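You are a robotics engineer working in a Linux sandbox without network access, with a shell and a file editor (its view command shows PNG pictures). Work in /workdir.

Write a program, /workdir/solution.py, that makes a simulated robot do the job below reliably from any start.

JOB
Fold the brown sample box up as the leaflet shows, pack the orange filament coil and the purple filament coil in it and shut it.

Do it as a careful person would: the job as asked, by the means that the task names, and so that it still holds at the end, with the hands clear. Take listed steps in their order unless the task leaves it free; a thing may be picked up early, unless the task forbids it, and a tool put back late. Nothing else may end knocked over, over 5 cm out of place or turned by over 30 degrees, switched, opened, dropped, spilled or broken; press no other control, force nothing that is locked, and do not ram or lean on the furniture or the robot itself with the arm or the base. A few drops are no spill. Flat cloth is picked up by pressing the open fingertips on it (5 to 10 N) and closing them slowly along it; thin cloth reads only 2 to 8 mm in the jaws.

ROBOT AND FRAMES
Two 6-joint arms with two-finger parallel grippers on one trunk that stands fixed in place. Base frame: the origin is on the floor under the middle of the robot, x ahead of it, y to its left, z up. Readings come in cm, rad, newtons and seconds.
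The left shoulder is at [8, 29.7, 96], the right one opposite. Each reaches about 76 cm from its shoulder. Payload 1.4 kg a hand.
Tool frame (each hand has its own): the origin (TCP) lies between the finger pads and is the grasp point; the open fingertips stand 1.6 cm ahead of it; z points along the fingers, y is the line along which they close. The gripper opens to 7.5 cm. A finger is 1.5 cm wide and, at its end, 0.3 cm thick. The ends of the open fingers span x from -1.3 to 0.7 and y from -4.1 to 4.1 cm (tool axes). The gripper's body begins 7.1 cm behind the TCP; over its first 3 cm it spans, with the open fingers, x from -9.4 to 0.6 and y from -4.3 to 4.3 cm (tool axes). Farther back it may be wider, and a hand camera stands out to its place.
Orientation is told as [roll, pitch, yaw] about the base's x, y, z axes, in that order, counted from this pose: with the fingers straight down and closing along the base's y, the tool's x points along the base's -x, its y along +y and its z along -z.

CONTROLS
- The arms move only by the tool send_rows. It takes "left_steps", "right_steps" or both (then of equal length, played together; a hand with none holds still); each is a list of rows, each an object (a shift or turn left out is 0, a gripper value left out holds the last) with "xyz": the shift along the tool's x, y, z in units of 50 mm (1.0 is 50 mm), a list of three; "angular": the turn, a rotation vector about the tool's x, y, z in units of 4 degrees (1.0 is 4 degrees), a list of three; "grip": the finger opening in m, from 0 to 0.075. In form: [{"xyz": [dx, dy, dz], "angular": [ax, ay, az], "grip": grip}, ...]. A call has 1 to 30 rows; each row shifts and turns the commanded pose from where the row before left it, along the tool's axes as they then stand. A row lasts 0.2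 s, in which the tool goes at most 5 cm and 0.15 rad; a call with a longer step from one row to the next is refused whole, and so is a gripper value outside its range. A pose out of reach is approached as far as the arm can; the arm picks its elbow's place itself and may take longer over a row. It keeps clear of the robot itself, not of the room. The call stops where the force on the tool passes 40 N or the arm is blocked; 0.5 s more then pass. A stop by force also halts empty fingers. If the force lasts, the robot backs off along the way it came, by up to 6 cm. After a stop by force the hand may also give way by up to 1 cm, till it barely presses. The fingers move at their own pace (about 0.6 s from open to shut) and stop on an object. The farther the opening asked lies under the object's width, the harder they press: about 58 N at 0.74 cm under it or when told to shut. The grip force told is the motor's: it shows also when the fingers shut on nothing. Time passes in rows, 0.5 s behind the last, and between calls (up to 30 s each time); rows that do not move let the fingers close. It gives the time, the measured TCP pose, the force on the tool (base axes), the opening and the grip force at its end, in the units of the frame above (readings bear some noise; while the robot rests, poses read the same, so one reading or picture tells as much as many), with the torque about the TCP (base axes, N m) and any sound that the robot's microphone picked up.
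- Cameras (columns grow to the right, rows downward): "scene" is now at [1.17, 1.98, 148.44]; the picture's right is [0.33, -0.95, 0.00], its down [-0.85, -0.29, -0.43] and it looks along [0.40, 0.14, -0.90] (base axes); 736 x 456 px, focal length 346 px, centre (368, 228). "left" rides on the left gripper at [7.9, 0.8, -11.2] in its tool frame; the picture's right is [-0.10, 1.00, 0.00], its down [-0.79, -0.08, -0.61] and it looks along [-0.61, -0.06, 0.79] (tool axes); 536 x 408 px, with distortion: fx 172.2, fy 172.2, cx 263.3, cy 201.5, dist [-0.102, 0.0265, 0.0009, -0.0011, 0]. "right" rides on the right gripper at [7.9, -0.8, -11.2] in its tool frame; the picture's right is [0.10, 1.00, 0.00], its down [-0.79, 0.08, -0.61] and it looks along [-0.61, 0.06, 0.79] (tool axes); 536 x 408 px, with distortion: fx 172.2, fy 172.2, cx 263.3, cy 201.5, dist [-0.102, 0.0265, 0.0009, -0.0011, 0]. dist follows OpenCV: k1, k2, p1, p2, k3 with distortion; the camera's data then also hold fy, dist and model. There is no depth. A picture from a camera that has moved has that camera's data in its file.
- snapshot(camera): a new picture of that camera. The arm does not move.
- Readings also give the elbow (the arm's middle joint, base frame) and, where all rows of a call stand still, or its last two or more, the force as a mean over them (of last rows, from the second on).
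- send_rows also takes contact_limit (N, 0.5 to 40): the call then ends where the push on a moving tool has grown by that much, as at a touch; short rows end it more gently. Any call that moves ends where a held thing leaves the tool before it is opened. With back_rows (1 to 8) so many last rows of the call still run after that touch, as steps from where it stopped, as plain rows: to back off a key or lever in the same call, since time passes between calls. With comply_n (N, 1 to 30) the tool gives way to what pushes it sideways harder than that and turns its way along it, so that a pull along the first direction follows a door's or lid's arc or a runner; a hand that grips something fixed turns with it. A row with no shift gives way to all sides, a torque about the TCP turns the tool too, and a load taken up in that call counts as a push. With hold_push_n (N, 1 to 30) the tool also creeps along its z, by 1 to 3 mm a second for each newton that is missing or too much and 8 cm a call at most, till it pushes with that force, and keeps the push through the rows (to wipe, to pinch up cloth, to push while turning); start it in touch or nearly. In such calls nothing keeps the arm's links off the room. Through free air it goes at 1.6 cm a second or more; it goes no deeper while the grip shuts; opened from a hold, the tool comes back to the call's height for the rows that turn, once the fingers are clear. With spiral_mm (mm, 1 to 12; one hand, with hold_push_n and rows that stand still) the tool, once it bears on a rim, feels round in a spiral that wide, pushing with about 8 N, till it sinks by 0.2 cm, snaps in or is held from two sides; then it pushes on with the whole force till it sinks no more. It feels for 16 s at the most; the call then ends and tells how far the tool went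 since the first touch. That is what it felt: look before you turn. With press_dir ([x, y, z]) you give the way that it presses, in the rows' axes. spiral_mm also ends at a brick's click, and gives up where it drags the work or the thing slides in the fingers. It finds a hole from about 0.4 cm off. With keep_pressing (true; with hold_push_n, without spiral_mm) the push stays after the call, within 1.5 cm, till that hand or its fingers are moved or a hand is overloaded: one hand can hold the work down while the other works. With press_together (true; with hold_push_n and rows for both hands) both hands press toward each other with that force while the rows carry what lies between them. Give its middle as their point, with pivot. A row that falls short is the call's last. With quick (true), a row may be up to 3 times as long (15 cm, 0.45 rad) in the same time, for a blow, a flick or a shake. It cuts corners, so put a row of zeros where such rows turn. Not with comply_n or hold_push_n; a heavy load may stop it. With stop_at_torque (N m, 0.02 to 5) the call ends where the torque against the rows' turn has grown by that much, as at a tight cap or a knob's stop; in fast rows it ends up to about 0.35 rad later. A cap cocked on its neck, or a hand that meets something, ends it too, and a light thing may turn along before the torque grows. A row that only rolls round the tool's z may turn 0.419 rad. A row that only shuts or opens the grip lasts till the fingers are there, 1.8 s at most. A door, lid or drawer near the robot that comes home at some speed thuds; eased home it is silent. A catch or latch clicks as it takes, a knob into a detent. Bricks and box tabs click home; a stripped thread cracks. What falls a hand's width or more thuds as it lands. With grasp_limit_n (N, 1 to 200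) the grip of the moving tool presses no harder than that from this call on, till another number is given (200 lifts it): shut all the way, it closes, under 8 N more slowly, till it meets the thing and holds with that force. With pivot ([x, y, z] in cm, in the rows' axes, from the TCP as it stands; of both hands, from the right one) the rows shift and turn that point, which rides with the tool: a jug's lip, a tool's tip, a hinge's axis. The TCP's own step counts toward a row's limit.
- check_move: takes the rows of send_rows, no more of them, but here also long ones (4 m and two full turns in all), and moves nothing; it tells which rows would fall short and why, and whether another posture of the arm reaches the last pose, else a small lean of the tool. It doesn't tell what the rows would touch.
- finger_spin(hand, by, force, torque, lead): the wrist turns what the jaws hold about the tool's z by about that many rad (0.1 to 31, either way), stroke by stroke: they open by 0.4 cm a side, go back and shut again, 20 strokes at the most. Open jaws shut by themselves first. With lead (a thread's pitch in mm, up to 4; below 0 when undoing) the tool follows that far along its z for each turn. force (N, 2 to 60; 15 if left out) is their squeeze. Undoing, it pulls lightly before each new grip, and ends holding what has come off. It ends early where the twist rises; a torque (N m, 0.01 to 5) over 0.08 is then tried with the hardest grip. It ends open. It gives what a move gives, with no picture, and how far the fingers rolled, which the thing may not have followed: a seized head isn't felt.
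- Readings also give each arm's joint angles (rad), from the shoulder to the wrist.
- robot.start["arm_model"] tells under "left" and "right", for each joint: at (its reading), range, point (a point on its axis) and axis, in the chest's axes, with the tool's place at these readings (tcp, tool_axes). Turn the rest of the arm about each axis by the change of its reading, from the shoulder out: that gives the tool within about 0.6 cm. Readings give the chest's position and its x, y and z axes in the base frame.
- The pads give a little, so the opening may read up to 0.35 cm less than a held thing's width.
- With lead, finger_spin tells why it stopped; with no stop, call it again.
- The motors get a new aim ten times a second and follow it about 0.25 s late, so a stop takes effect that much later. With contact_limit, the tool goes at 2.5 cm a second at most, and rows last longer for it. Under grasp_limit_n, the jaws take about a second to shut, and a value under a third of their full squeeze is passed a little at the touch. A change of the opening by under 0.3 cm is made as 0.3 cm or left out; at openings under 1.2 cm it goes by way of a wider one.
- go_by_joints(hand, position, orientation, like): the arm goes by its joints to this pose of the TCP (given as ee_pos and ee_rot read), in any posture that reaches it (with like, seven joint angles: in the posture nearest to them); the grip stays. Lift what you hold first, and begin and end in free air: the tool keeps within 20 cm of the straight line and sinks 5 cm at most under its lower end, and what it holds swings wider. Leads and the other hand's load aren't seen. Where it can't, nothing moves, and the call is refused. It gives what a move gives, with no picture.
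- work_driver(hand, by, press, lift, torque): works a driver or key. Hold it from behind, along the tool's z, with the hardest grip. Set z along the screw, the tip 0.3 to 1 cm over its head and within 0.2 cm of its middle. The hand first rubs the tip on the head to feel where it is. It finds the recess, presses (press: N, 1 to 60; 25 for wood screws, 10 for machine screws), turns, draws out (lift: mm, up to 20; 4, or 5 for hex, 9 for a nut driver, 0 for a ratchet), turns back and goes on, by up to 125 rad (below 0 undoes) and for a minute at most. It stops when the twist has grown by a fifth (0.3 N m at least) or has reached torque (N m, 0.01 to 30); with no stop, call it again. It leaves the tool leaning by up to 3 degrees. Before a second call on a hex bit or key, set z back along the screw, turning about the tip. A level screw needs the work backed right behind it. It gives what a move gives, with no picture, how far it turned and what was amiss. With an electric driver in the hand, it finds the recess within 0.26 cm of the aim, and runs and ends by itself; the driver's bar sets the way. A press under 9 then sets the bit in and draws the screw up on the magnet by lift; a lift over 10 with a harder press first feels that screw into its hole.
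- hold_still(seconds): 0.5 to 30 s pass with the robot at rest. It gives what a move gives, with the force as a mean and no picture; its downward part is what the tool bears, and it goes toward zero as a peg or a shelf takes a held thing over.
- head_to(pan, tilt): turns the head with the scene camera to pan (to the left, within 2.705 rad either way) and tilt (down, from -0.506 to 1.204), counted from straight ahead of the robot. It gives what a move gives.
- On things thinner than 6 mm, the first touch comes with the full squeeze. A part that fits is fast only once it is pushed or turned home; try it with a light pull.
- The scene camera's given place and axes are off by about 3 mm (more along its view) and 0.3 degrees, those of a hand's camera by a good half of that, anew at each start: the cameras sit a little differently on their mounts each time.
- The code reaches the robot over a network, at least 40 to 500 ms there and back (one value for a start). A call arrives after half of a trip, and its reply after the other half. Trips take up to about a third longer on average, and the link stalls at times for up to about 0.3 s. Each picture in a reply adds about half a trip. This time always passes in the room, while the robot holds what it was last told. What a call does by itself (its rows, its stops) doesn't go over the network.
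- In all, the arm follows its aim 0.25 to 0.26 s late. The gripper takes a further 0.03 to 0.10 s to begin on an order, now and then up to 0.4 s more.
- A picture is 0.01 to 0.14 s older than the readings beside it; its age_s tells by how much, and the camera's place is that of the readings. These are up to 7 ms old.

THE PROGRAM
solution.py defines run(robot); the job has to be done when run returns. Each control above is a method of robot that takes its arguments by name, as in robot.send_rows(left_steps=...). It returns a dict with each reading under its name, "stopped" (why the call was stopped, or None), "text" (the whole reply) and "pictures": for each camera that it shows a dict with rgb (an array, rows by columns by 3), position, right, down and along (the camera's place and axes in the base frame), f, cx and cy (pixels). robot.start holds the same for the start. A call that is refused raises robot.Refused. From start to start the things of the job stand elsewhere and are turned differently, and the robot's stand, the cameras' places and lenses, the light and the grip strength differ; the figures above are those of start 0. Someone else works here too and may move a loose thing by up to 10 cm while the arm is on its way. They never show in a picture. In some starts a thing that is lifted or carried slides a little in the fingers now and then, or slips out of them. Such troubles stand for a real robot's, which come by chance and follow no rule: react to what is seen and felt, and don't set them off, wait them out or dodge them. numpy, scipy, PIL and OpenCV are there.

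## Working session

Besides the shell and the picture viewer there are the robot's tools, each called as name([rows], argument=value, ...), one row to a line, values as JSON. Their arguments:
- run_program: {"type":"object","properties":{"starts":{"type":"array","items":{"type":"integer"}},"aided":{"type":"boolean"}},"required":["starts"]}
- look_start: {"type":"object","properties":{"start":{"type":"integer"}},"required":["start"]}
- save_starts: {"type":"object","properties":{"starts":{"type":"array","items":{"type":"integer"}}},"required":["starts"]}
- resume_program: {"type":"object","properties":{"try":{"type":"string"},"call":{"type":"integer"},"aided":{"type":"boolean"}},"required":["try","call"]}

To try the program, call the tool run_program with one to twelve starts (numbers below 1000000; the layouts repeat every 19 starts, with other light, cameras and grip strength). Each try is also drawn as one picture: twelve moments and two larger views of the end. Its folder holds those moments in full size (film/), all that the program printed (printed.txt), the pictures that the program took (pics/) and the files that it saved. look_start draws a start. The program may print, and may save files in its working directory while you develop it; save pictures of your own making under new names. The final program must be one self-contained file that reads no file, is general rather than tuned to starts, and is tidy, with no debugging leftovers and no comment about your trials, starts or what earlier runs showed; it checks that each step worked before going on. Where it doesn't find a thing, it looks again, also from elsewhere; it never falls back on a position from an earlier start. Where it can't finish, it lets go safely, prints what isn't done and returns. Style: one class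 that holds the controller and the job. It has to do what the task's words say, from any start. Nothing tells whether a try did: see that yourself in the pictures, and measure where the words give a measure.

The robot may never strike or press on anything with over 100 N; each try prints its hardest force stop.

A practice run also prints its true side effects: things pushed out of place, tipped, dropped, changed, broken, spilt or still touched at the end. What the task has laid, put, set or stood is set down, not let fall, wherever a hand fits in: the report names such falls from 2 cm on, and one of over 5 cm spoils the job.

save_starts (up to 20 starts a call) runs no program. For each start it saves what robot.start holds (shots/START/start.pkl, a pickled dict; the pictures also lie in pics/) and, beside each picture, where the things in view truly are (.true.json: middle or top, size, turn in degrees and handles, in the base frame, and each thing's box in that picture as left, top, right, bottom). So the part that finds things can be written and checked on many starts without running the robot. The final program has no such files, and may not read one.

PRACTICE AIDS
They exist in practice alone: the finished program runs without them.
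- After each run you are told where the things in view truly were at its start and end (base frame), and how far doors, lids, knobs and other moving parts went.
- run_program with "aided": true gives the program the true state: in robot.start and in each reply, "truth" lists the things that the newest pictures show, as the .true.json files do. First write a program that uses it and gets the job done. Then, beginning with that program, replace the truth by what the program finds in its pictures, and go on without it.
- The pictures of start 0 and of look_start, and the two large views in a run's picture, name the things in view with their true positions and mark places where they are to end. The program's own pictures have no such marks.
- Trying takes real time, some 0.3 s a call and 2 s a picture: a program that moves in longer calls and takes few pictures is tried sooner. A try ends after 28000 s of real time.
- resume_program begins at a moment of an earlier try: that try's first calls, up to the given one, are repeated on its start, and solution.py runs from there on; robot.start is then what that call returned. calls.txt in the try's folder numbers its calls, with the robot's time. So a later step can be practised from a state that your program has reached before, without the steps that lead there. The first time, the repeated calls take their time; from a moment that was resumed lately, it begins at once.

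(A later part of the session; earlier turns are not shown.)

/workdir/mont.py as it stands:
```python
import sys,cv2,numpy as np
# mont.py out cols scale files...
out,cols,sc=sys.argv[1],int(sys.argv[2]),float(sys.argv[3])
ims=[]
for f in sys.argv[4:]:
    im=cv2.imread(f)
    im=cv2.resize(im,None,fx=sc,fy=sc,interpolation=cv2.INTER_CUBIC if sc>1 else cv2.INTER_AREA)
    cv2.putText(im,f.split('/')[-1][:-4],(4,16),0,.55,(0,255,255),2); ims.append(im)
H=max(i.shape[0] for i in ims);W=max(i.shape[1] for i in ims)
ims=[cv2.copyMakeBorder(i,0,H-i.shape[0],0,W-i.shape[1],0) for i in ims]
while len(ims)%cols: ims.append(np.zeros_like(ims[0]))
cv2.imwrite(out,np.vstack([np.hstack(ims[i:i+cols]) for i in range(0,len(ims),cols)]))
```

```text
truly, parts that move: brown sample box back wall turns from 90 (shut) to 0 (open) degrees: 0 at the start, -1.2 to 90.7 on the way, 88.8 at the end; brown sample box left back ear turns from 90 (shut) to 0 (open) degrees: 0 at the start, -18.9 to 172 on the way, 97.8 at the end; brown sample box left side turns from 90 (shut) to 0 (open) degrees: -0 at the start, -0 to 143.4 on the way, 90 at the end; brown sample box right back ear turns from 90 (shut) to 0 (open) degrees: 0 at the start, -11.3 to 172 on the way, 96 at the end; brown sample box right side turns from 90 (shut) to 0 (open) degrees: -0 at the start, -0 to 140.3 on the way, 89.8 at the end; brown sample box lid turns from 90 (shut) to 0 (open) degrees: 0 at the start, -1.3 to 93 on the way, 93 at the end; brown sample box front wall turns from 90 (shut) to 0 (open) degrees: -0 at the start, -1.8 to 90.5 on the way, 89.5 at the end; brown sample box left lid wing turns from 90 (shut) to 0 (open) degrees: 0 at the start, 0 to 172 on the way, 99.7 at the end

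start 1140: the program ran to its end; ended at 878 s after 412 calls; force stops 2, the hardest at 40 N; side effects: none; picture: runs/082_start1140/film.png
truly, at the start (base frame, cm): brown sample box middle [36.8, 16.1, 74.1], turned -25.0 degrees; orange filament coil middle [33.5, -9.6, 75.0], turned 175.0 degrees; brown sample box inside top [36.8, 16.3, 74.3], turned -25.0 degrees; purple filament coil middle [61.1, -3.8, 74.8], turned 91.0 degrees; brown sample box left side middle [27.2, 20.5, 74.2], turned to -0.0 degrees (shut 90.0, open 0.0); brown sample box left front ear middle [22.7, 10.7, 74.2], turned to 0.0 degrees (shut 90.0, open 0.0); brown sample box front wall middle [32.2, 6.0, 74.2], turned to -0.0 degrees (shut 90.0, open 0.0); brown sample box wall top middle [30.8, 3.1, 74.2], turned to -0.0 degrees (shut 90.0, open 0.0); brown sample box inner wall middle [29.5, 0.2, 74.1], turned to -0.0 degrees (shut 90.0, open 0.0); brown sample box left back ear middle [31.7, 30.3, 74.2], turned to 0.0 degrees (shut 90.0, open 0.0); brown sample box back wall middle [41.4, 26.2, 74.1], turned to 0.0 degrees (shut 90.0, open 0.0); brown sample box right side middle [46.4, 11.7, 74.1], turned to 0.0 degrees (shut 90.0, open 0.0); brown sample box right front ear middle [41.9, 1.9, 74.1], turned to -0.0 degrees (shut 90.0, open 0.0); brown sample box right back ear middle [50.9, 21.5, 74.2], turned to 0.0 degrees (shut 90.0, open 0.0); brown sample box left lid wing middle [37.4, 40.0, 74.1], turned to 0.0 degrees (shut 90.0, open 0.0); brown sample box lid middle [45.8, 35.8, 74.1], turned to 0.0 degrees (shut 90.0, open 0.0)
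truly, at the end (base frame, cm): brown sample box middle [37.8, 5.4, 74.1], turned 0.0 degrees; orange filament coil middle [37.8, 5.9, 75.1], turned 133.0 degrees; brown sample box inside top [37.8, 5.6, 74.3], turned 0.0 degrees; purple filament coil middle [37.4, 5.9, 76.8], turned 73.0 degrees; brown sample box left back ear middle [33.0, 12.8, 77.0], turned to 98.8 degrees (shut 90.0, open 0.0); brown sample box back wall middle [37.7, 13.6, 77.1], turned to 88.8 degrees (shut 90.0, open 0.0); brown sample box right back ear middle [42.4, 12.9, 77.1], turned to 98.1 degrees (shut 90.0, open 0.0); brown sample box wall top middle [37.8, -2.4, 80.0], turned to 87.5 degrees (shut 90.0, open 0.0); brown sample box front wall middle [37.8, -2.8, 77.1], turned to 89.5 degrees (shut 90.0, open 0.0); brown sample box left lid wing middle [30.7, 5.7, 77.4], turned to 93.4 degrees (shut 90.0, open 0.0); brown sample box lid middle [37.7, 6.0, 79.6], turned to 93.5 degrees (shut 90.0, open 0.0); brown sample box inner wall middle [37.8, -2.0, 77.1], turned to 91.7 degrees (shut 90.0, open 0.0); brown sample box left side middle [30.1, 5.4, 77.1], turned to 90.4 degrees (shut 90.0, open 0.0); brown sample box lid flap middle [37.8, -1.6, 76.9], turned to 86.5 degrees (shut 90.0, open 0.0)
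truly, parts that move: brown sample box left side turns from 90 (shut) to 0 (open) degrees: -0 at the start, -0 to 142.8 on the way, 90.4 at the end; brown sample box left front ear turns from 90 (shut) to 0 (open) degrees: 0 at the start, -17.3 to 150.6 on the way, 89.6 at the end; brown sample box front wall turns from 90 (shut) to 0 (open) degrees: -0 at the start, -2.9 to 91.1 on the way, 89.5 at the end; brown sample box wall top turns from 90 (shut) to 0 (open) degrees: -0 at the start, -0.6 to 91.9 on the way, 87.5 at the end; brown sample box inner wall turns from 90 (shut) to 0 (open) degrees: -0 at the start, -0 to 126.7 on the way, 91.7 at the end; brown sample box left back ear turns from 90 (shut) to 0 (open) degrees: 0 at the start, -17.2 to 172 on the way, 98.8 at the end; brown sample box back wall turns from 90 (shut) to 0 (open) degrees: 0 at the start, -1.5 to 90.7 on the way, 88.8 at the end; brown sample box right side turns from 90 (shut) to 0 (open) degrees: 0 at the start, 0 to 140.5 on the way, 89.9 at the end

start 1142: the program ran to its end; ended at 849 s after 410 calls; force stops 5, the hardest at 42 N; side effects: none; picture: runs/082_start1142/film.png
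truly, at the start (base frame, cm): brown sample box middle [43.1, 3.7, 74.1], turned -8.0 degrees; orange filament coil middle [42.2, -23.3, 74.8], turned -42.0 degrees; brown sample box inside top [43.1, 3.9, 74.3], turned -8.0 degrees; purple filament coil middle [64.9, -17.3, 74.8], turned 81.0 degrees; brown sample box left front ear middle [31.2, -5.5, 74.1], turned to -0.0 degrees (shut 90.0, open 0.0); brown sample box inner wall middle [40.7, -13.6, 74.1], turned to -0.0 degrees (shut 90.0, open 0.0); brown sample box wall top middle [41.1, -10.5, 74.1], turned to -0.0 degrees (shut 90.0, open 0.0); brown sample box front wall middle [41.6, -7.3, 74.1], turned to -0.0 degrees (shut 90.0, open 0.0); brown sample box left lid wing middle [36.8, 26.8, 74.1], turned to 0.0 degrees (shut 90.0, open 0.0); brown sample box lid flap middle [47.5, 35.1, 74.1], turned to 0.0 degrees (shut 90.0, open 0.0); brown sample box left side middle [32.7, 5.2, 74.1], turned to -0.0 degrees (shut 90.0, open 0.0); brown sample box right front ear middle [52.1, -8.4, 74.1], turned to -0.0 degrees (shut 90.0, open 0.0); brown sample box lid middle [46.1, 25.1, 74.1], turned to 0.0 degrees (shut 90.0, open 0.0); third computer middle [26.5, 76.0, 82.6], turned 150.0 degrees; brown sample box left back ear middle [34.2, 15.8, 74.1], turned to 0.0 degrees (shut 90.0, open 0.0); brown sample box right side middle [53.6, 2.2, 74.1], turned to -0.0 degrees (shut 90.0, open 0.0)
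truly, at the end (base frame, cm): brown sample box middle [39.4, 5.2, 74.1], turned 1.0 degrees; orange filament coil middle [38.7, 5.5, 75.1], turned -50.0 degrees; brown sample box inside top [39.4, 5.4, 74.3], turned 1.0 degrees; purple filament coil middle [39.1, 5.6, 76.8], turned 75.0 degrees; third computer middle [26.5, 76.0, 82.6], turned 150.0 degrees; brown sample box left back ear middle [34.6, 12.5, 77.0], turned to 99.6 degrees (shut 90.0, open 0.0); brown sample box back wall middle [39.3, 13.4, 77.1], turned to 89.0 degrees (shut 90.0, open 0.0); brown sample box right back ear middle [44.0, 12.5, 77.0], turned to 100.7 degrees (shut 90.0, open 0.0); brown sample box wall top middle [39.5, -2.6, 80.0], turned to 88.4 degrees (shut 90.0, open 0.0); brown sample box front wall middle [39.5, -3.0, 77.1], turned to 89.5 degrees (shut 90.0, open 0.0); brown sample box inner wall middle [39.5, -2.3, 77.1], turned to 90.8 degrees (shut 90.0, open 0.0); brown sample box lid flap middle [39.5, -1.9, 76.9], turned to 86.7 degrees (shut 90.0, open 0.0); brown sample box left lid wing middle [32.4, 5.5, 77.4], turned to 94.8 degrees (shut 90.0, open 0.0); brown sample box lid middle [39.4, 5.8, 79.6], turned to 93.3 degrees (shut 90.0, open 0.0); brown sample box left side middle [31.7, 5.1, 77.1], turned to 90.0 degrees (shut 90.0, open 0.0)
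truly, parts that move: brown sample box left front ear turns from 90 (shut) to 0 (open) degrees: -0 at the start, -17.6 to 150.6 on the way, 89.6 at the end; brown sample box inner wall turns from 90 (shut) to 0 (open) degrees: -0 at the start, -0 to 124.9 on the way, 90.8 at the end; brown sample box wall top turns from 90 (shut) to 0 (open) degrees: -0 at the start, -0.7 to 92.5 on the way, 88.4 at the end; brown sample box front wall turns from 90 (shut) to 0 (open) degrees: -0 at the start, -1.3 to 90.6 on the way, 89.5 at the end; brown sample box left lid wing turns from 90 (shut) to 0 (open) degrees: 0 at the start, 0 to 169.1 on the way, 94.8 at the end; brown sample box lid flap turns from 90 (shut) to 0 (open) degrees: 0 at the start, 0 to 126.9 on the way, 86.7 at the end; brown sample box left side turns from 90 (shut) to 0 (open) degrees: -0 at the start, -0 to 142.9 on the way, 90 at the end; brown sample box right front ear turns from 90 (shut) to 0 (open) degrees: -0 at the start, -8.5 to 148.5 on the way, 89.6 at the end

start 1147: the program ran to its end; ended at 804 s after 377 calls; force stops 1, the hardest at 40 N; side effects: none; picture: runs/082_start1147/film.png
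truly, at the start (base frame, cm): brown sample box middle [38.2, 7.5, 74.1], turned 36.0 degrees; orange filament coil middle [26.4, -18.3, 74.8], turned 144.0 degrees; brown sample box inside top [38.1, 7.6, 74.3], turned 36.0 degrees; purple filament coil middle [54.0, -19.8, 74.8], turned 66.0 degrees; brown sample box right lid wing middle [33.0, 30.8, 74.1], turned to 0.0 degrees (shut 90.0, open 0.0); brown sample box lid flap middle [19.6, 33.2, 74.1], turned to 0.0 degrees (shut 90.0, open 0.0); brown sample box lid middle [25.5, 25.0, 74.1], turned to -0.0 degrees (shut 90.0, open 0.0); brown sample box right back ear middle [40.4, 22.4, 74.1], turned to 0.0 degrees (shut 90.0, open 0.0); third computer middle [16.5, 76.0, 82.6], turned 150.0 degrees; leaflet middle [64.8, 28.8, 87.3], turned -88.0 degrees; brown sample box back wall middle [31.7, 16.5, 74.1], turned to -0.0 degrees (shut 90.0, open 0.0); brown sample box left lid wing middle [17.7, 19.7, 74.1], turned to 0.0 degrees (shut 90.0, open 0.0); brown sample box right side middle [46.8, 13.7, 74.1], turned to -0.0 degrees (shut 90.0, open 0.0); brown sample box left back ear middle [23.3, 10.0, 74.1], turned to 0.0 degrees (shut 90.0, open 0.0)
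truly, at the end (base frame, cm): brown sample box middle [38.6, 5.8, 74.1], turned 0.0 degrees; orange filament coil middle [38.9, 6.0, 75.1], turned 104.0 degrees; brown sample box inside top [38.6, 6.0, 74.3], turned 0.0 degrees; purple filament coil middle [38.5, 6.7, 76.8], turned 47.0 degrees; third computer middle [16.5, 76.0, 82.6], turned 150.0 degrees; brown sample box left back ear middle [33.8, 13.2, 77.0], turned to 98.3 degrees (shut 90.0, open 0.0); brown sample box back wall middle [38.5, 14.1, 77.1], turned to 88.8 degrees (shut 90.0, open 0.0); brown sample box right back ear middle [43.3, 13.5, 77.1], turned to 93.6 degrees (shut 90.0, open 0.0); brown sample box wall top middle [38.6, -2.0, 80.0], turned to 86.4 degrees (shut 90.0, open 0.0); brown sample box front wall middle [38.6, -2.3, 77.1], turned to 89.5 degrees (shut 90.0, open 0.0); leaflet middle [64.8, 28.8, 87.3], turned -88.0 degrees; brown sample box inner wall middle [38.6, -1.6, 77.1], turned to 92.9 degrees (shut 90.0, open 0.0); brown sample box left lid wing middle [31.5, 6.2, 77.4], turned to 93.8 degrees (shut 90.0, open 0.0); brown sample box lid flap middle [38.6, -1.2, 77.0], turned to 86.8 degrees (shut 90.0, open 0.0); brown sample box lid middle [38.6, 6.5, 79.7], turned to 93.2 degrees (shut 90.0, open 0.0); brown sample box left side middle [30.9, 5.8, 77.1], turned to 90.1 degrees (shut 90.0, open 0.0)
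truly, parts that move: brown sample box right lid wing turns from 90 (shut) to 0 (open) degrees: 0 at the start, 0 to 172 on the way, 97.2 at the end; brown sample box lid flap turns from 90 (shut) to 0 (open) degrees: 0 at the start, 0 to 128.4 on the way, 86.8 at the end; brown sample box lid turns from 90 (shut) to 0 (open) degrees: -0 at the start, -1.2 to 93.2 on the way, 93.2 at the end; brown sample box right back ear turns from 90 (shut) to 0 (open) degrees: 0 at the start, -6.8 to 172 on the way, 93.6 at the end; brown sample box back wall turns from 90 (shut) to 0 (open) degrees: -0 at the start, -1.4 to 90.7 on the way, 88.8 at the end; brown sample box left lid wing turns from 90 (shut) to 0 (open) degrees: 0 at the start, 0 to 165.9 on the way, 93.8 at the end; brown sample box right side turns from 90 (shut) to 0 (open) degrees: -0 at the start, -0 to 138.1 on the way, 89.7 at the end; brown sample box left back ear turns from 90 (shut) to 0 (open) degrees: 0 at the start, -16.5 to 172 on the way, 98.3 at the end

start 1149: the program ran to its end; ended at 846 s after 409 calls; force stops 1, the hardest at 40 N; side effects: none; picture: runs/082_start1149/film.png
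truly, at the start (base frame, cm): brown sample box middle [40.9, 36.9, 74.2], turned 37.0 degrees; orange filament coil middle [41.7, -9.3, 74.8], turned 141.0 degrees; brown sample box inside top [40.8, 37.0, 74.3], turned 37.0 degrees; purple filament coil middle [61.4, -6.6, 74.8], turned 174.0 degrees; brown sample box left lid wing middle [20.1, 48.7, 74.2], turned to -0.0 degrees (shut 90.0, open 0.0); brown sample box lid middle [27.8, 54.1, 74.2], turned to 0.0 degrees (shut 90.0, open 0.0); brown sample box lid flap middle [21.7, 62.2, 74.1], turned to -0.0 degrees (shut 90.0, open 0.0); brown sample box left back ear middle [25.9, 39.1, 74.2], turned to -0.0 degrees (shut 90.0, open 0.0); brown sample box back wall middle [34.2, 45.7, 74.2], turned to -0.1 degrees (shut 90.0, open 0.0); brown sample box right lid wing middle [35.1, 60.1, 74.2], turned to -0.0 degrees (shut 90.0, open 0.0); brown sample box right back ear middle [42.8, 51.8, 74.2], turned to -0.0 degrees (shut 90.0, open 0.0); brown sample box left side middle [32.4, 30.5, 74.2], turned to -0.0 degrees (shut 90.0, open 0.0); brown sample box right side middle [49.3, 43.3, 74.2], turned to -0.0 degrees (shut 90.0, open 0.0); brown sample box left front ear middle [38.9, 21.9, 74.2], turned to 0.0 degrees (shut 90.0, open 0.0)
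truly, at the end (base frame, cm): brown sample box middle [38.6, 5.6, 74.1], turned -1.0 degrees; orange filament coil middle [38.7, 5.6, 75.1], turned 107.0 degrees; brown sample box inside top [38.6, 5.7, 74.3], turned -1.0 degrees; purple filament coil middle [38.2, 6.2, 76.8], turned 155.0 degrees; brown sample box left back ear middle [34.0, 13.4, 77.0], turned to 91.5 degrees (shut 90.0, open 0.0); brown sample box back wall middle [38.7, 13.8, 77.1], turned to 88.1 degrees (shut 90.0, open 0.0); brown sample box right back ear middle [43.4, 13.2, 77.1], turned to 91.6 degrees (shut 90.0, open 0.0); brown sample box wall top middle [38.5, -2.3, 80.0], turned to 87.3 degrees (shut 90.0, open 0.0); brown sample box front wall middle [38.5, -2.6, 77.1], turned to 89.5 degrees (shut 90.0, open 0.0); brown sample box inner wall middle [38.5, -1.9, 77.1], turned to 92.0 degrees (shut 90.0, open 0.0); brown sample box left lid wing middle [31.5, 6.1, 77.4], turned to 91.1 degrees (shut 90.0, open 0.0); brown sample box lid middle [38.6, 6.3, 79.7], turned to 94.0 degrees (shut 90.0, open 0.0); brown sample box lid flap middle [38.5, -1.5, 76.9], turned to 85.8 degrees (shut 90.0, open 0.0); brown sample box left side middle [31.0, 5.7, 77.1], turned to 90.3 degrees (shut 90.0, open 0.0)
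truly, parts that move: brown sample box left lid wing turns from 90 (shut) to 0 (open) degrees: -0 at the start, -0 to 158.6 on the way, 91.1 at the end; brown sample box lid turns from 90 (shut) to 0 (open) degrees: 0 at the start, -1.3 to 94 on the way, 94 at the end; brown sample box lid flap turns from 90 (shut) to 0 (open) degrees: -0 at the start, -0 to 128.6 on the way, 85.8 at the end; brown sample box left back ear turns from 90 (shut) to 0 (open) degrees: -0 at the start, -16.5 to 172 on the way, 91.5 at the end; brown sample box back wall turns from 90 (shut) to 0 (open) degrees: -0.1 at the start, -1.3 to 90.6 on the way, 88.1 at the end; brown sample box right lid wing turns from 90 (shut) to 0 (open) degrees: -0 at the start, -0 to 172 on the way, 98.2 at the end; brown sample box right back ear turns from 90 (shut) to 0 (open) degrees: -0 at the start, -12 to 172 on the way, 91.6 at the end; brown sample box left side turns from 90 (shut) to 0 (open) degrees: -0 at the start, -0 to 142.4 on the way, 90.3 at the end

start 1151: the program ran to its end; ended at 842 s after 396 calls; force stops 5, the hardest at 40 N; side effects: none; picture: runs/082_start1151/film.png
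truly, at the start (base frame, cm): brown sample box middle [38.1, 7.4, 74.1], turned 23.0 degrees; orange filament coil middle [26.9, -19.3, 74.8], turned 63.0 degrees; brown sample box inside top [38.0, 7.5, 74.3], turned 23.0 degrees; purple filament coil middle [54.0, -21.3, 74.8], turned -39.0 degrees; brown sample box left side middle [28.4, 3.3, 74.1], turned to -0.0 degrees (shut 90.0, open 0.0); brown sample box back wall middle [33.8, 17.6, 74.1], turned to -0.0 degrees (shut 90.0, open 0.0); brown sample box left back ear middle [24.2, 13.2, 74.1], turned to 0.0 degrees (shut 90.0, open 0.0); brown sample box right side middle [47.9, 11.5, 74.1], turned to -0.0 degrees (shut 90.0, open 0.0); brown sample box right back ear middle [43.7, 21.4, 74.1], turned to 0.0 degrees (shut 90.0, open 0.0); brown sample box left front ear middle [32.5, -6.6, 74.1], turned to -0.0 degrees (shut 90.0, open 0.0); brown sample box front wall middle [42.4, -2.8, 74.1], turned to -0.0 degrees (shut 90.0, open 0.0); brown sample box lid middle [29.8, 27.3, 74.1], turned to 0.0 degrees (shut 90.0, open 0.0); brown sample box left lid wing middle [20.9, 24.0, 74.1], turned to 0.0 degrees (shut 90.0, open 0.0); brown sample box wall top middle [43.6, -5.8, 74.1], turned to -0.0 degrees (shut 90.0, open 0.0); brown sample box right lid wing middle [38.4, 31.3, 74.1], turned to 0.0 degrees (shut 90.0, open 0.0); brown sample box right front ear middle [52.0, 1.5, 74.1], turned to -0.0 degrees (shut 90.0, open 0.0)
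truly, at the end (base frame, cm): brown sample box middle [37.7, 6.2, 74.1], turned 0.0 degrees; orange filament coil middle [38.3, 6.3, 75.1], turned 32.0 degrees; brown sample box inside top [37.7, 6.3, 74.3], turned 0.0 degrees; purple filament coil middle [37.3, 6.7, 76.8], turned -52.0 degrees; third computer middle [16.5, 76.0, 82.6], turned 150.0 degrees; brown sample box left back ear middle [33.1, 13.9, 77.1], turned to 92.4 degrees (shut 90.0, open 0.0); brown sample box back wall middle [37.8, 14.4, 77.1], turned to 88.2 degrees (shut 90.0, open 0.0); brown sample box right back ear middle [42.5, 13.8, 77.1], turned to 92.4 degrees (shut 90.0, open 0.0); brown sample box wall top middle [37.7, -1.7, 80.0], turned to 87.5 degrees (shut 90.0, open 0.0); brown sample box front wall middle [37.7, -2.0, 77.1], turned to 89.5 degrees (shut 90.0, open 0.0); brown sample box left lid wing middle [30.8, 6.6, 77.4], turned to 95.5 degrees (shut 90.0, open 0.0); brown sample box lid middle [37.7, 6.8, 79.7], turned to 93.9 degrees (shut 90.0, open 0.0); brown sample box inner wall middle [37.7, -1.3, 77.1], turned to 91.8 degrees (shut 90.0, open 0.0); brown sample box left side middle [30.1, 6.2, 77.1], turned to 90.0 degrees (shut 90.0, open 0.0); brown sample box lid flap middle [37.7, -0.9, 77.0], turned to 86.0 degrees (shut 90.0, open 0.0)
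truly, parts that move: brown sample box left side turns from 90 (shut) to 0 (open) degrees: -0 at the start, -0 to 144.9 on the way, 90 at the end; brown sample box back wall turns from 90 (shut) to 0 (open) degrees: -0 at the start, -1.4 to 90.7 on the way, 88.2 at the end; brown sample box left back ear turns from 90 (shut) to 0 (open) degrees: 0 at the start, -22.9 to 172.1 on the way, 92.4 at the end; brown sample box right side turns from 90 (shut) to 0 (open) degrees: -0 at the start, -0 to 139 on the way, 89.7 at the end; brown sample box right back ear turns from 90 (shut) to 0 (open) degrees: 0 at the start, -8.5 to 172 on the way, 92.4 at the end; brown sample box left front ear turns from 90 (shut) to 0 (open) degrees: -0 at the start, -22.9 to 149.9 on the way, 89.6 at the end; brown sample box front wall turns from 90 (shut) to 0 (open) degrees: -0 at the start, -2.1 to 91.9 on the way, 89.5 at the end; brown sample box lid turns from 90 (shut) to 0 (open) degrees: 0 at the start, -8.2 to 93.9 on the way, 93.9 at the end

start 1153: the program ran to its end; ended at 939 s after 442 calls; force stops 1, the hardest at 40 N; side effects: none; picture: runs/082_start1153/film.png
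truly, at the start (base frame, cm): brown sample box middle [51.3, 15.1, 74.1], turned 33.0 degrees; orange filament coil middle [48.6, -16.8, 74.8], turned -157.0 degrees; brown sample box inside top [51.2, 15.3, 74.3], turned 33.0 degrees; purple filament coil middle [65.6, -14.6, 74.8], turned -63.0 degrees; brown sample box lid flap middle [34.1, 41.7, 74.1], turned to 0.0 degrees (shut 90.0, open 0.0); brown sample box lid middle [39.6, 33.3, 74.1], turned to -0.0 degrees (shut 90.0, open 0.0); brown sample box right lid wing middle [47.3, 38.7, 74.1], turned to 0.0 degrees (shut 90.0, open 0.0); third computer middle [31.5, 81.0, 82.6], turned 150.0 degrees; brown sample box left lid wing middle [31.5, 28.4, 74.1], turned to 0.0 degrees (shut 90.0, open 0.0); brown sample box back wall middle [45.3, 24.4, 74.1], turned to -0.0 degrees (shut 90.0, open 0.0); brown sample box right back ear middle [54.3, 29.9, 74.1], turned to 0.0 degrees (shut 90.0, open 0.0); brown sample box left back ear middle [36.6, 18.4, 74.1], turned to 0.0 degrees (shut 90.0, open 0.0)
truly, at the end (base frame, cm): brown sample box middle [42.9, 5.7, 74.1], turned 0.0 degrees; orange filament coil middle [42.4, 6.2, 75.1], turned -178.0 degrees; brown sample box inside top [42.9, 5.9, 74.3], turned 0.0 degrees; purple filament coil middle [42.5, 6.2, 76.8], turned -77.0 degrees; third computer middle [31.5, 81.0, 82.6], turned 150.0 degrees; brown sample box left back ear middle [38.1, 13.3, 77.1], turned to 93.5 degrees (shut 90.0, open 0.0); brown sample box back wall middle [42.8, 13.9, 77.1], turned to 88.7 degrees (shut 90.0, open 0.0); brown sample box right back ear middle [47.6, 13.1, 77.0], turned to 98.2 degrees (shut 90.0, open 0.0); brown sample box wall top middle [42.9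, -2.2, 80.0], turned to 87.5 degrees (shut 90.0, open 0.0); brown sample box front wall middle [42.9, -2.5, 77.1], turned to 89.5 degrees (shut 90.0, open 0.0); brown sample box left lid wing middle [36.1, 6.0, 77.5], turned to 100.4 degrees (shut 90.0, open 0.0); brown sample box inner wall middle [42.9, -1.8, 77.1], turned to 91.8 degrees (shut 90.0, open 0.0); brown sample box left side middle [35.2, 5.6, 77.1], turned to 89.8 degrees (shut 90.0, open 0.0)
truly, parts that move: brown sample box lid flap turns from 90 (shut) to 0 (open) degrees: 0 at the start, 0 to 125.6 on the way, 86.6 at the end; brown sample box lid turns from 90 (shut) to 0 (open) degrees: -0 at the start, -1.2 to 93.4 on the way, 93.4 at the end; brown sample box right lid wing turns from 90 (shut) to 0 (open) degrees: 0 at the start, 0 to 171.1 on the way, 97.7 at the end; brown sample box left lid wing turns from 90 (shut) to 0 (open) degrees: 0 at the start, 0 to 172 on the way, 100.4 at the end; brown sample box back wall turns from 90 (shut) to 0 (open) degrees: -0 at the start, -1.5 to 90.7 on the way, 88.7 at the end; brown sample box right back ear turns from 90 (shut) to 0 (open) degrees: 0 at the start, -9.7 to 172 on the way, 98.2 at the end; brown sample box left back ear turns from 90 (shut) to 0 (open) degrees: 0 at the start, -11.7 to 172 on the way, 93.5 at the end; brown sample box left side turns from 90 (shut) to 0 (open) degrees: -0 at the start, -0.1 to 140.5 on the way, 89.8 at the end

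start 1154: the program ran to its end; ended at 935 s after 439 calls; force stops 3, the hardest at 40 N; side effects: none; picture: runs/082_start1154/film.png
truly, at the start (base frame, cm): brown sample box middle [48.1, 17.4, 74.2], turned 25.0 degrees; orange filament coil middle [48.1, -13.4, 74.8], turned -54.0 degrees; brown sample box inside top [48.0, 17.6, 74.3], turned 25.0 degrees; purple filament coil middle [65.2, -22.0, 74.8], turned 128.0 degrees; brown sample box lid flap middle [34.9, 46.3, 74.1], turned to -0.0 degrees (shut 90.0, open 0.0); third computer middle [31.5, 76.0, 82.6], turned 150.0 degrees; brown sample box lid middle [39.1, 37.1, 74.2], turned to 0.0 degrees (shut 90.0, open 0.0); brown sample box left lid wing middle [30.3, 33.5, 74.2], turned to -0.0 degrees (shut 90.0, open 0.0); brown sample box right lid wing middle [47.5, 41.3, 74.2], turned to -0.0 degrees (shut 90.0, open 0.0); brown sample box back wall middle [43.5, 27.5, 74.2], turned to -0.1 degrees (shut 90.0, open 0.0); brown sample box left back ear middle [34.0, 22.8, 74.2], turned to -0.0 degrees (shut 90.0, open 0.0); brown sample box right back ear middle [53.2, 31.6, 74.2], turned to -0.0 degrees (shut 90.0, open 0.0)
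truly, at the end (base frame, cm): brown sample box middle [41.9, 4.4, 74.1], turned -1.0 degrees; orange filament coil middle [41.7, 4.7, 75.1], turned -77.0 degrees; brown sample box inside top [41.9, 4.6, 74.3], turned -1.0 degrees; purple filament coil middle [41.7, 5.3, 76.8], turned 134.0 degrees; third computer middle [31.5, 76.0, 82.6], turned 150.0 degrees; brown sample box left back ear middle [37.3, 11.9, 77.1], turned to 98.7 degrees (shut 90.0, open 0.0); brown sample box back wall middle [42.1, 12.7, 77.1], turned to 88.9 degrees (shut 90.0, open 0.0); brown sample box wall top middle [41.7, -3.4, 80.0], turned to 85.5 degrees (shut 90.0, open 0.0); brown sample box right back ear middle [46.7, 11.6, 77.0], turned to 100.2 degrees (shut 90.0, open 0.0); brown sample box front wall middle [41.7, -3.7, 77.1], turned to 89.5 degrees (shut 90.0, open 0.0); brown sample box inner wall middle [41.7, -3.0, 77.1], turned to 93.7 degrees (shut 90.0, open 0.0); brown sample box lid flap middle [41.7, -2.6, 76.9], turned to 86.6 degrees (shut 90.0, open 0.0)
truly, parts that move: brown sample box lid flap turns from 90 (shut) to 0 (open) degrees: -0 at the start, -0 to 130 on the way, 86.6 at the end; brown sample box lid turns from 90 (shut) to 0 (open) degrees: 0 at the start, -1.2 to 93.4 on the way, 93.4 at the end; brown sample box left lid wing turns from 90 (shut) to 0 (open) degrees: -0 at the start, -0 to 172 on the way, 100.2 at the end; brown sample box right lid wing turns from 90 (shut) to 0 (open) degrees: -0 at the start, -0 to 163 on the way, 90.3 at the end; brown sample box back wall turns from 90 (shut) to 0 (open) degrees: -0.1 at the start, -1.5 to 90.8 on the way, 88.9 at the end; brown sample box left back ear turns from 90 (shut) to 0 (open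) degrees: -0 at the start, -17.1 to 172 on the way, 98.7 at the end; brown sample box right back ear turns from 90 (shut) to 0 (open) degrees: -0 at the start, -10.8 to 172 on the way, 100.2 at the end; brown sample box left side turns from 90 (shut) to 0 (open) degrees: -0 at the start, -0.1 to 142.7 on the way, 90 at the end

start 1155: the program ran to its end; ended at 917 s after 404 calls; force stops 0; side effects: none; picture: runs/082_start1155/film.png
truly, at the start (base frame, cm): brown sample box middle [54.2, 14.0, 74.1], turned 19.0 degrees; orange filament coil middle [42.6, -17.0, 74.8], turned 22.0 degrees; brown sample box inside top [54.1, 14.1, 74.3], turned 19.0 degrees; purple filament coil middle [60.1, -14.9, 74.8], turned 67.0 degrees; brown sample box left front ear middle [47.6, 0.4, 74.1], turned to -0.0 degrees (shut 90.0, open 0.0); brown sample box lid flap middle [44.1, 44.0, 74.1], turned to 0.0 degrees (shut 90.0, open 0.0); brown sample box left lid wing middle [38.2, 31.8, 74.1], turned to 0.0 degrees (shut 90.0, open 0.0); brown sample box left side middle [44.2, 10.6, 74.1], turned to -0.0 degrees (shut 90.0, open 0.0); brown sample box lid middle [47.3, 34.5, 74.1], turned to 0.0 degrees (shut 90.0, open 0.0); brown sample box inner wall middle [59.8, -2.7, 74.1], turned to -0.0 degrees (shut 90.0, open 0.0); brown sample box wall top middle [58.7, 0.4, 74.1], turned to -0.0 degrees (shut 90.0, open 0.0); brown sample box front wall middle [57.7, 3.4, 74.1], turned to -0.0 degrees (shut 90.0, open 0.0); third computer middle [31.5, 81.0, 82.6], turned 150.0 degrees; brown sample box left back ear middle [40.8, 20.8, 74.1], turned to 0.0 degrees (shut 90.0, open 0.0); brown sample box right lid wing middle [56.1, 37.8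, 74.1], turned to 0.0 degrees (shut 90.0, open 0.0); brown sample box back wall middle [50.7, 24.5, 74.1], turned to -0.0 degrees (shut 90.0, open 0.0)
truly, at the end (base frame, cm): brown sample box middle [43.4, 6.2, 74.1], turned 1.0 degrees; orange filament coil middle [43.1, 6.8, 75.1], turned -4.0 degrees; brown sample box inside top [43.4, 6.3, 74.3], turned 1.0 degrees; purple filament coil middle [42.8, 6.3, 76.8], turned 54.0 degrees; third computer middle [31.5, 81.0, 82.6], turned 150.0 degrees; brown sample box left back ear middle [38.6, 13.7, 77.1], turned to 95.2 degrees (shut 90.0, open 0.0); brown sample box back wall middle [43.3, 14.4, 77.1], turned to 88.5 degrees (shut 90.0, open 0.0); brown sample box right back ear middle [48.0, 13.7, 77.0], turned to 96.3 degrees (shut 90.0, open 0.0); brown sample box wall top middle [43.5, -1.7, 80.0], turned to 87.5 degrees (shut 90.0, open 0.0); brown sample box front wall middle [43.5, -2.0, 77.1], turned to 89.5 degrees (shut 90.0, open 0.0); brown sample box left lid wing middle [36.6, 6.5, 77.4], turned to 100.6 degrees (shut 90.0, open 0.0)
truly, parts that move: brown sample box left front ear turns from 90 (shut) to 0 (open) degrees: -0 at the start, -14 to 150.5 on the way, 89.6 at the end; brown sample box lid flap turns from 90 (shut) to 0 (open) degrees: 0 at the start, 0 to 128.6 on the way, 86.3 at the end; brown sample box left lid wing turns from 90 (shut) to 0 (open) degrees: 0 at the start, 0 to 172 on the way, 100.6 at the end; brown sample box left side turns from 90 (shut) to 0 (open) degrees: -0 at the start, -0 to 141.6 on the way, 89.8 at the end; brown sample box lid turns from 90 (shut) to 0 (open) degrees: 0 at the start, -1.2 to 93.7 on the way, 93.7 at the end; brown sample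 box inner wall turns from 90 (shut) to 0 (open) degrees: -0 at the start, -0 to 125.2 on the way, 91.8 at the end; brown sample box wall top turns from 90 (shut) to 0 (open) degrees: -0 at the start, -0.9 to 90.9 on the way, 87.5 at the end; brown sample box front wall turns from 90 (shut) to 0 (open) degrees: -0 at the start, -0.2 to 91.5 on the way, 89.5 at the end

start 1158: the program ran to its end; ended at 881 s after 402 calls; force stops 2, the hardest at 40 N; side effects: none; picture: runs/082_start1158/film.png
truly, at the start (base frame, cm): brown sample box middle [40.6, 9.7, 74.1], turned 4.0 degrees; orange filament coil middle [24.6, -18.2, 74.8], turned -127.0 degrees; brown sample box inside top [40.6, 9.9, 74.3], turned 4.0 degrees; purple filament coil middle [56.6, -15.0, 74.8], turned 155.0 degrees; brown sample box back wall middle [39.8, 20.8, 74.1], turned to -0.0 degrees (shut 90.0, open 0.0); brown sample box left back ear middle [29.3, 19.6, 74.1], turned to 0.0 degrees (shut 90.0, open 0.0); brown sample box left side middle [30.1, 8.9, 74.1], turned to -0.0 degrees (shut 90.0, open 0.0); brown sample box lid middle [38.9, 31.3, 74.1], turned to 0.0 degrees (shut 90.0, open 0.0); brown sample box left lid wing middle [29.5, 30.9, 74.1], turned to 0.0 degrees (shut 90.0, open 0.0); brown sample box right back ear middle [50.3, 21.3, 74.1], turned to 0.0 degrees (shut 90.0, open 0.0); brown sample box right side middle [51.2, 10.5, 74.1], turned to -0.0 degrees (shut 90.0, open 0.0); brown sample box front wall middle [41.5, -1.3, 74.1], turned to -0.0 degrees (shut 90.0, open 0.0); brown sample box left front ear middle [31.0, -1.8, 74.1], turned to -0.0 degrees (shut 90.0, open 0.0); brown sample box right lid wing middle [48.3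, 32.4, 74.1], turned to 0.0 degrees (shut 90.0, open 0.0); brown sample box wall top middle [41.7, -4.5, 74.1], turned to -0.0 degrees (shut 90.0, open 0.0); brown sample box right front ear middle [52.0, -0.2, 74.1], turned to -0.0 degrees (shut 90.0, open 0.0)
truly, at the end (base frame, cm): brown sample box middle [38.4, 5.5, 74.1], turned -2.0 degrees; orange filament coil middle [39.0, 5.5, 75.1], turned -169.0 degrees; brown sample box inside top [38.4, 5.6, 74.3], turned -2.0 degrees; purple filament coil middle [38.4, 6.2, 76.8], turned 135.0 degrees; brown sample box left back ear middle [33.9, 12.9, 77.0], turned to 100.4 degrees (shut 90.0, open 0.0); brown sample box back wall middle [38.7, 13.7, 77.1], turned to 89.0 degrees (shut 90.0, open 0.0); leaflet middle [61.8, 34.1, 87.3], turned -86.0 degrees; brown sample box right back ear middle [43.4, 12.6, 77.1], turned to 99.7 degrees (shut 90.0, open 0.0); brown sample box wall top middle [38.1, -2.4, 80.0], turned to 86.7 degrees (shut 90.0, open 0.0); brown sample box front wall middle [38.1, -2.7, 77.1], turned to 89.5 degrees (shut 90.0, open 0.0); brown sample box inner wall middle [38.1, -2.0, 77.1], turned to 92.6 degrees (shut 90.0, open 0.0); brown sample box left lid wing middle [31.6, 6.1, 77.4], turned to 101.1 degrees (shut 90.0, open 0.0); brown sample box lid flap middle [38.1, -1.6, 76.9], turned to 86.9 degrees (shut 90.0, open 0.0); brown sample box left side middle [30.7, 5.7, 77.1], turned to 90.4 degrees (shut 90.0, open 0.0); brown sample box lid middle [38.4, 6.1, 79.7], turned to 93.2 degrees (shut 90.0, open 0.0)
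truly, parts that move: brown sample box back wall turns from 90 (shut) to 0 (open) degrees: -0 at the start, -1.6 to 90.8 on the way, 89 at the end; brown sample box left back ear turns from 90 (shut) to 0 (open) degrees: 0 at the start, -24.4 to 172 on the way, 100.4 at the end; brown sample box left side turns from 90 (shut) to 0 (open) degrees: -0 at the start, -0 to 145.4 on the way, 90.4 at the end; brown sample box lid turns from 90 (shut) to 0 (open) degrees: 0 at the start, -1.3 to 93.2 on the way, 93.2 at the end; brown sample box left lid wing turns from 90 (shut) to 0 (open) degrees: 0 at the start, 0 to 172 on the way, 101.1 at the end; brown sample box right back ear turns from 90 (shut) to 0 (open) degrees: 0 at the start, -10.9 to 172 on the way, 99.7 at the end; brown sample box right side turns from 90 (shut) to 0 (open) degrees: -0 at the start, -0 to 140.1 on the way, 90 at the end; brown sample box front wall turns from 90 (shut) to 0 (open) degrees: -0 at the start, -0.8 to 90.5 on the way, 89.5 at the end
```

```bash
cd /workdir && cmp solution.py final_082.py && echo same; wc -l solution.py; python3 -m py_compile solution.py && echo compiles; for r in runs/082*; do echo "$r: $(wc -c < $r/printed.txt)"; done; grep -nE "open\(|pickle|imread|imwrite|np\.load|np\.save|truth" solution.py | head -20; grep -nE "^class |^def " solution.py
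```

```text
same
1793 solution.py
compiles
runs/082_start1140: 0
runs/082_start1142: 0
runs/082_start1143: 0
runs/082_start1146: 0
runs/082_start1147: 0
runs/082_start1149: 0
runs/082_start1151: 0
runs/082_start1153: 0
runs/082_start1154: 0
runs/082_start1155: 0
runs/082_start1158: 0
runs/082_start1165: 0
44:def unit(vector):
49:def turn(rotvec):
54:def rotvec(matrix):
58:def about(axis, degrees):
62:def yawed(degrees):
66:def polar(radius, degrees):
70:def bearing_of(vector):
74:def steps(start, end, most):
79:def nearest_rotation(matrix):
84:def box_panels():
112:def panel_frames(folds):
123:def panel_sides(name):
132:def edge_samples(spacing):
189:def camera_of(picture):
196:def project(camera, points):
208:def colour_features(rgb):
215:def placed_panels(state):
223:def edge_profiles(camera, features, state, reach, panels=None):
283:def panel_match(edges, index):
289:def top_view(camera, height=0.0):
297:def peak_of(scores):
303:def tint_of(features, colour):
309:def find_coil(camera, colour, base=0.0):
319:def find_leaning_coil(camera, colour, box):
337:def find_table(camera, blank_x):
355:def likely_places(camera, state, turns, count=4):
384:def arm_of(start, hand):
392:def forward(arm, joints):
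403:def jacobian(point, points, axes):
408:def inverse(arm, position, rotation, joints, low, high):
428:def sag(arm, joints):
435:def lean(yaw, towards=0.0, tilt=0.0, pitch=0.0):
441:def raised(waypoint, height):
445:def inner_face(front, top, total, radius):
451:def lid_face(back, lid, radius, flap=None):
459:class Halted(Exception):
463:class Stuck(Exception):
467:class BoxPacker:
1792:def run(robot):
```

```bash
cd /workdir && python3 mont.py m.png 6 0.42 $(for r in runs/082*; do ls $r/pics/*_right.png | tail -1; done) && echo done; ls runs | tail -14
```

```text
done
081_start1125
081_start1127
082_start1140
082_start1142
082_start1143
082_start1146
082_start1147
082_start1149
082_start1151
082_start1153
082_start1154
082_start1155
082_start1158
082_start1165
```

View /workdir/m.png

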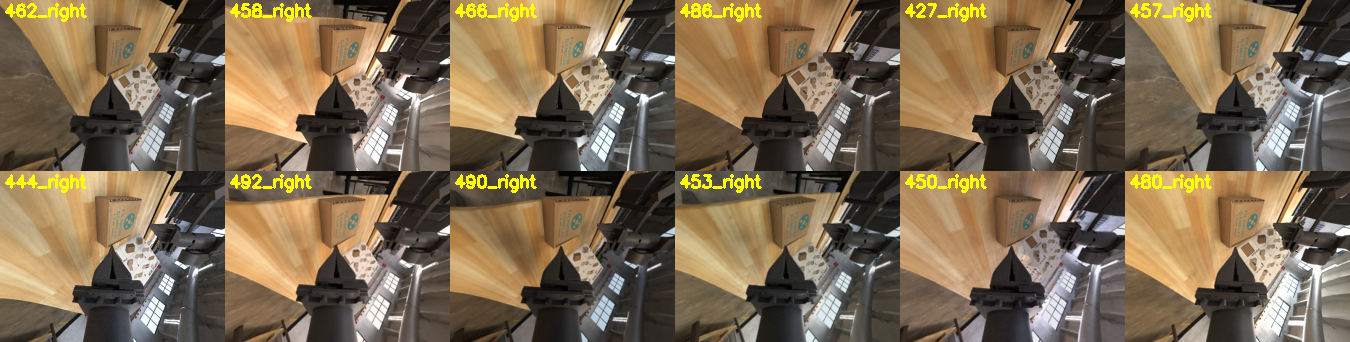

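```bash
cd /workdir && grep -nE "#" solution.py | grep -iE "start [0-9]|trial|try |run [0-9]|earlier|layout|debug|todo" | head; sed -n 1,42p solution.py; sed -n 1740,1793p solution.py
```

```text
"""Fold a flat mailer box, pack two filament coils in it and shut it.

A jointed model of the box is laid on the pictures of the head and hand cameras. That gives the box's place, the
angle of every fold and the errors of both arms, and all moves are planned from this estimate.

Lengths are in cm, forces in N and, apart from the joints, angles in degrees. The box frame has its origin on the
table under the middle of the box's floor: u runs towards the far side wall, v towards the lid, w up.
Side -1 is near the robot, side +1 far; end -1 is at the front wall, end +1 at the back wall.
"""
import re
from collections import namedtuple
from contextlib import suppress
from functools import partial
from itertools import product
from types import SimpleNamespace

import cv2
import numpy as np
from scipy.spatial.transform import Rotation

TABLE = 74.0
CARD = 0.3
TIP = 1.6  # the fingertips stand this far ahead of the TCP
HANDS = ("left", "right")
DOWN = np.diag([-1.0, 1.0, -1.0])
JOINTS = [0, 1, 3, 4, 5, 6]  # the readings of the six joints that move
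ELBOW = 2
COIL_RADIUS, COIL_WALL, COIL_HEIGHT = 5.4, 4.55, 1.7  # the wall's middle lies at COIL_WALL
COILS = {"orange": (0, 1, 0), "purple": (0, 0, -1)}  # the colour feature in which each stands out
COIL_PLACE = np.array([0, 0.4])  # where the coils are to lie in the box
EAR_IN = 62  # an ear that is folded this far lets the wall behind it come up
OPEN = 7.5
EMPTY = 0.12  # jaws that read less hold no card
COIL_GRIP = (1.1, 2.6)  # jaws that hold a coil's wall read between these
FOUND, SURE = 0.52, 0.58  # a picture shows the box, or beyond doubt, if this share of its edges is found
CLEAR = 0.62  # the share that it takes while the errors of the camera's arm are unknown
ARM_SPREAD = [0.025, 0.025, 0.025, 0.05, 0.05, 0.05, 0.5, 0.5, 0.3, 0.12, 0.12, 0.12]  # joints, shoulder, camera
PARKED = {"left": (27, 46), "right": (27, -40)}
HEAD_TURNS = ((0.15, 1.12), (0.55, 1.0), (-0.3, 1.0))
CELL = 0.3  # a view from above has one pixel for so much of the table
TOP_X, TOP_Y = np.arange(12, 90, CELL), np.arange(-55, 75, CELL)

        x, y = np.clip(self.state[:2] - [3, 0], [30, 8], [42, 30])
        for k in range(2):
            self.swing(left=self.above(x, y + 12 + 3 * k, 10 - 4 * k, lean(-10 - 40 * k, -30, 15 + 20 * k), 0),
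                       right=self.above(x, y - 13 - 3 * k, 14 - 3 * k, lean(30 + 30 * k, 60, 30 + 10 * k), 0))
            for hand in HANDS:
                self.glance(hand)
        self.back_off("left")
        self.clear_coils()
        place = (self.far_x, 19, 0)
        self.achieve("the blank cannot be brought within reach", lambda: self.off_place(place) < 2.5,
                     lambda: self.bring_box(place, 2.5))

    def fold_up(self):
        """Follow the leaflet, but crease three things early: the inner wall, as it is the handle by which the box is
        held, and the flap and the wings, as that takes the table under the lid."""
        far, near = (self.far_x, 10, 0), (self.near_x, 10, 0)
        ears = [("ear", side, 1) for side in (-1, 1)]
        self.raise_panel("inner", 37, 45, (self.far_x, 19, 0))
        for side in (1, -1):
            self.raise_side(side)
        self.clear_coils()
        self.fold_ears()
        self.fold_front()
        self.attempt(lambda: min(map(self.fold, ears)) >= 86, self.tuck_ears, 2)
        self.raise_panel("flap", 64, 72, far)
        for side, place in ((1, far), (-1, near)):  # a wing that leans outwards would land on the side wall
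            self.raise_panel(("wing", side), 89.5, 92, place)
        self.achieve("the back wall does not come up", lambda: self.fold("back") > 22, self.raise_back)

    def pack(self):
        self.find_coils(*COILS)
        for level, colour in enumerate(sorted(COILS, key=lambda colour: self.coils[colour][0])):
            self.achieve(f"the {colour} coil is not in the box", lambda: np.abs(self.off_middle(colour)).max() < 1.2,
                         lambda: self.pack_coil(colour, CARD + level * COIL_HEIGHT), tries=7)

    def shut(self):
        self.achieve("the lid does not stay shut", lambda: self.is_shut, self.close_lid)

    def work(self):
        """Do the whole job, and end with the hands clear."""
        stages = [("laying out the blank", self.lay_out), ("folding the box", self.fold_up),
                  ("packing the coils", self.pack), ("shutting the box", self.shut)]
        try:
            while stages:
                stages[0][1]()
                stages.pop(0)
        except (Stuck, Halted, self.robot.Refused) as trouble:
            print(f"Not done: {', '.join(name for name, _ in stages)} ({trouble}).")
        with suppress(Halted, self.robot.Refused):
            self.park(*HANDS)


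def run(robot):
    BoxPacker(robot).work()
```

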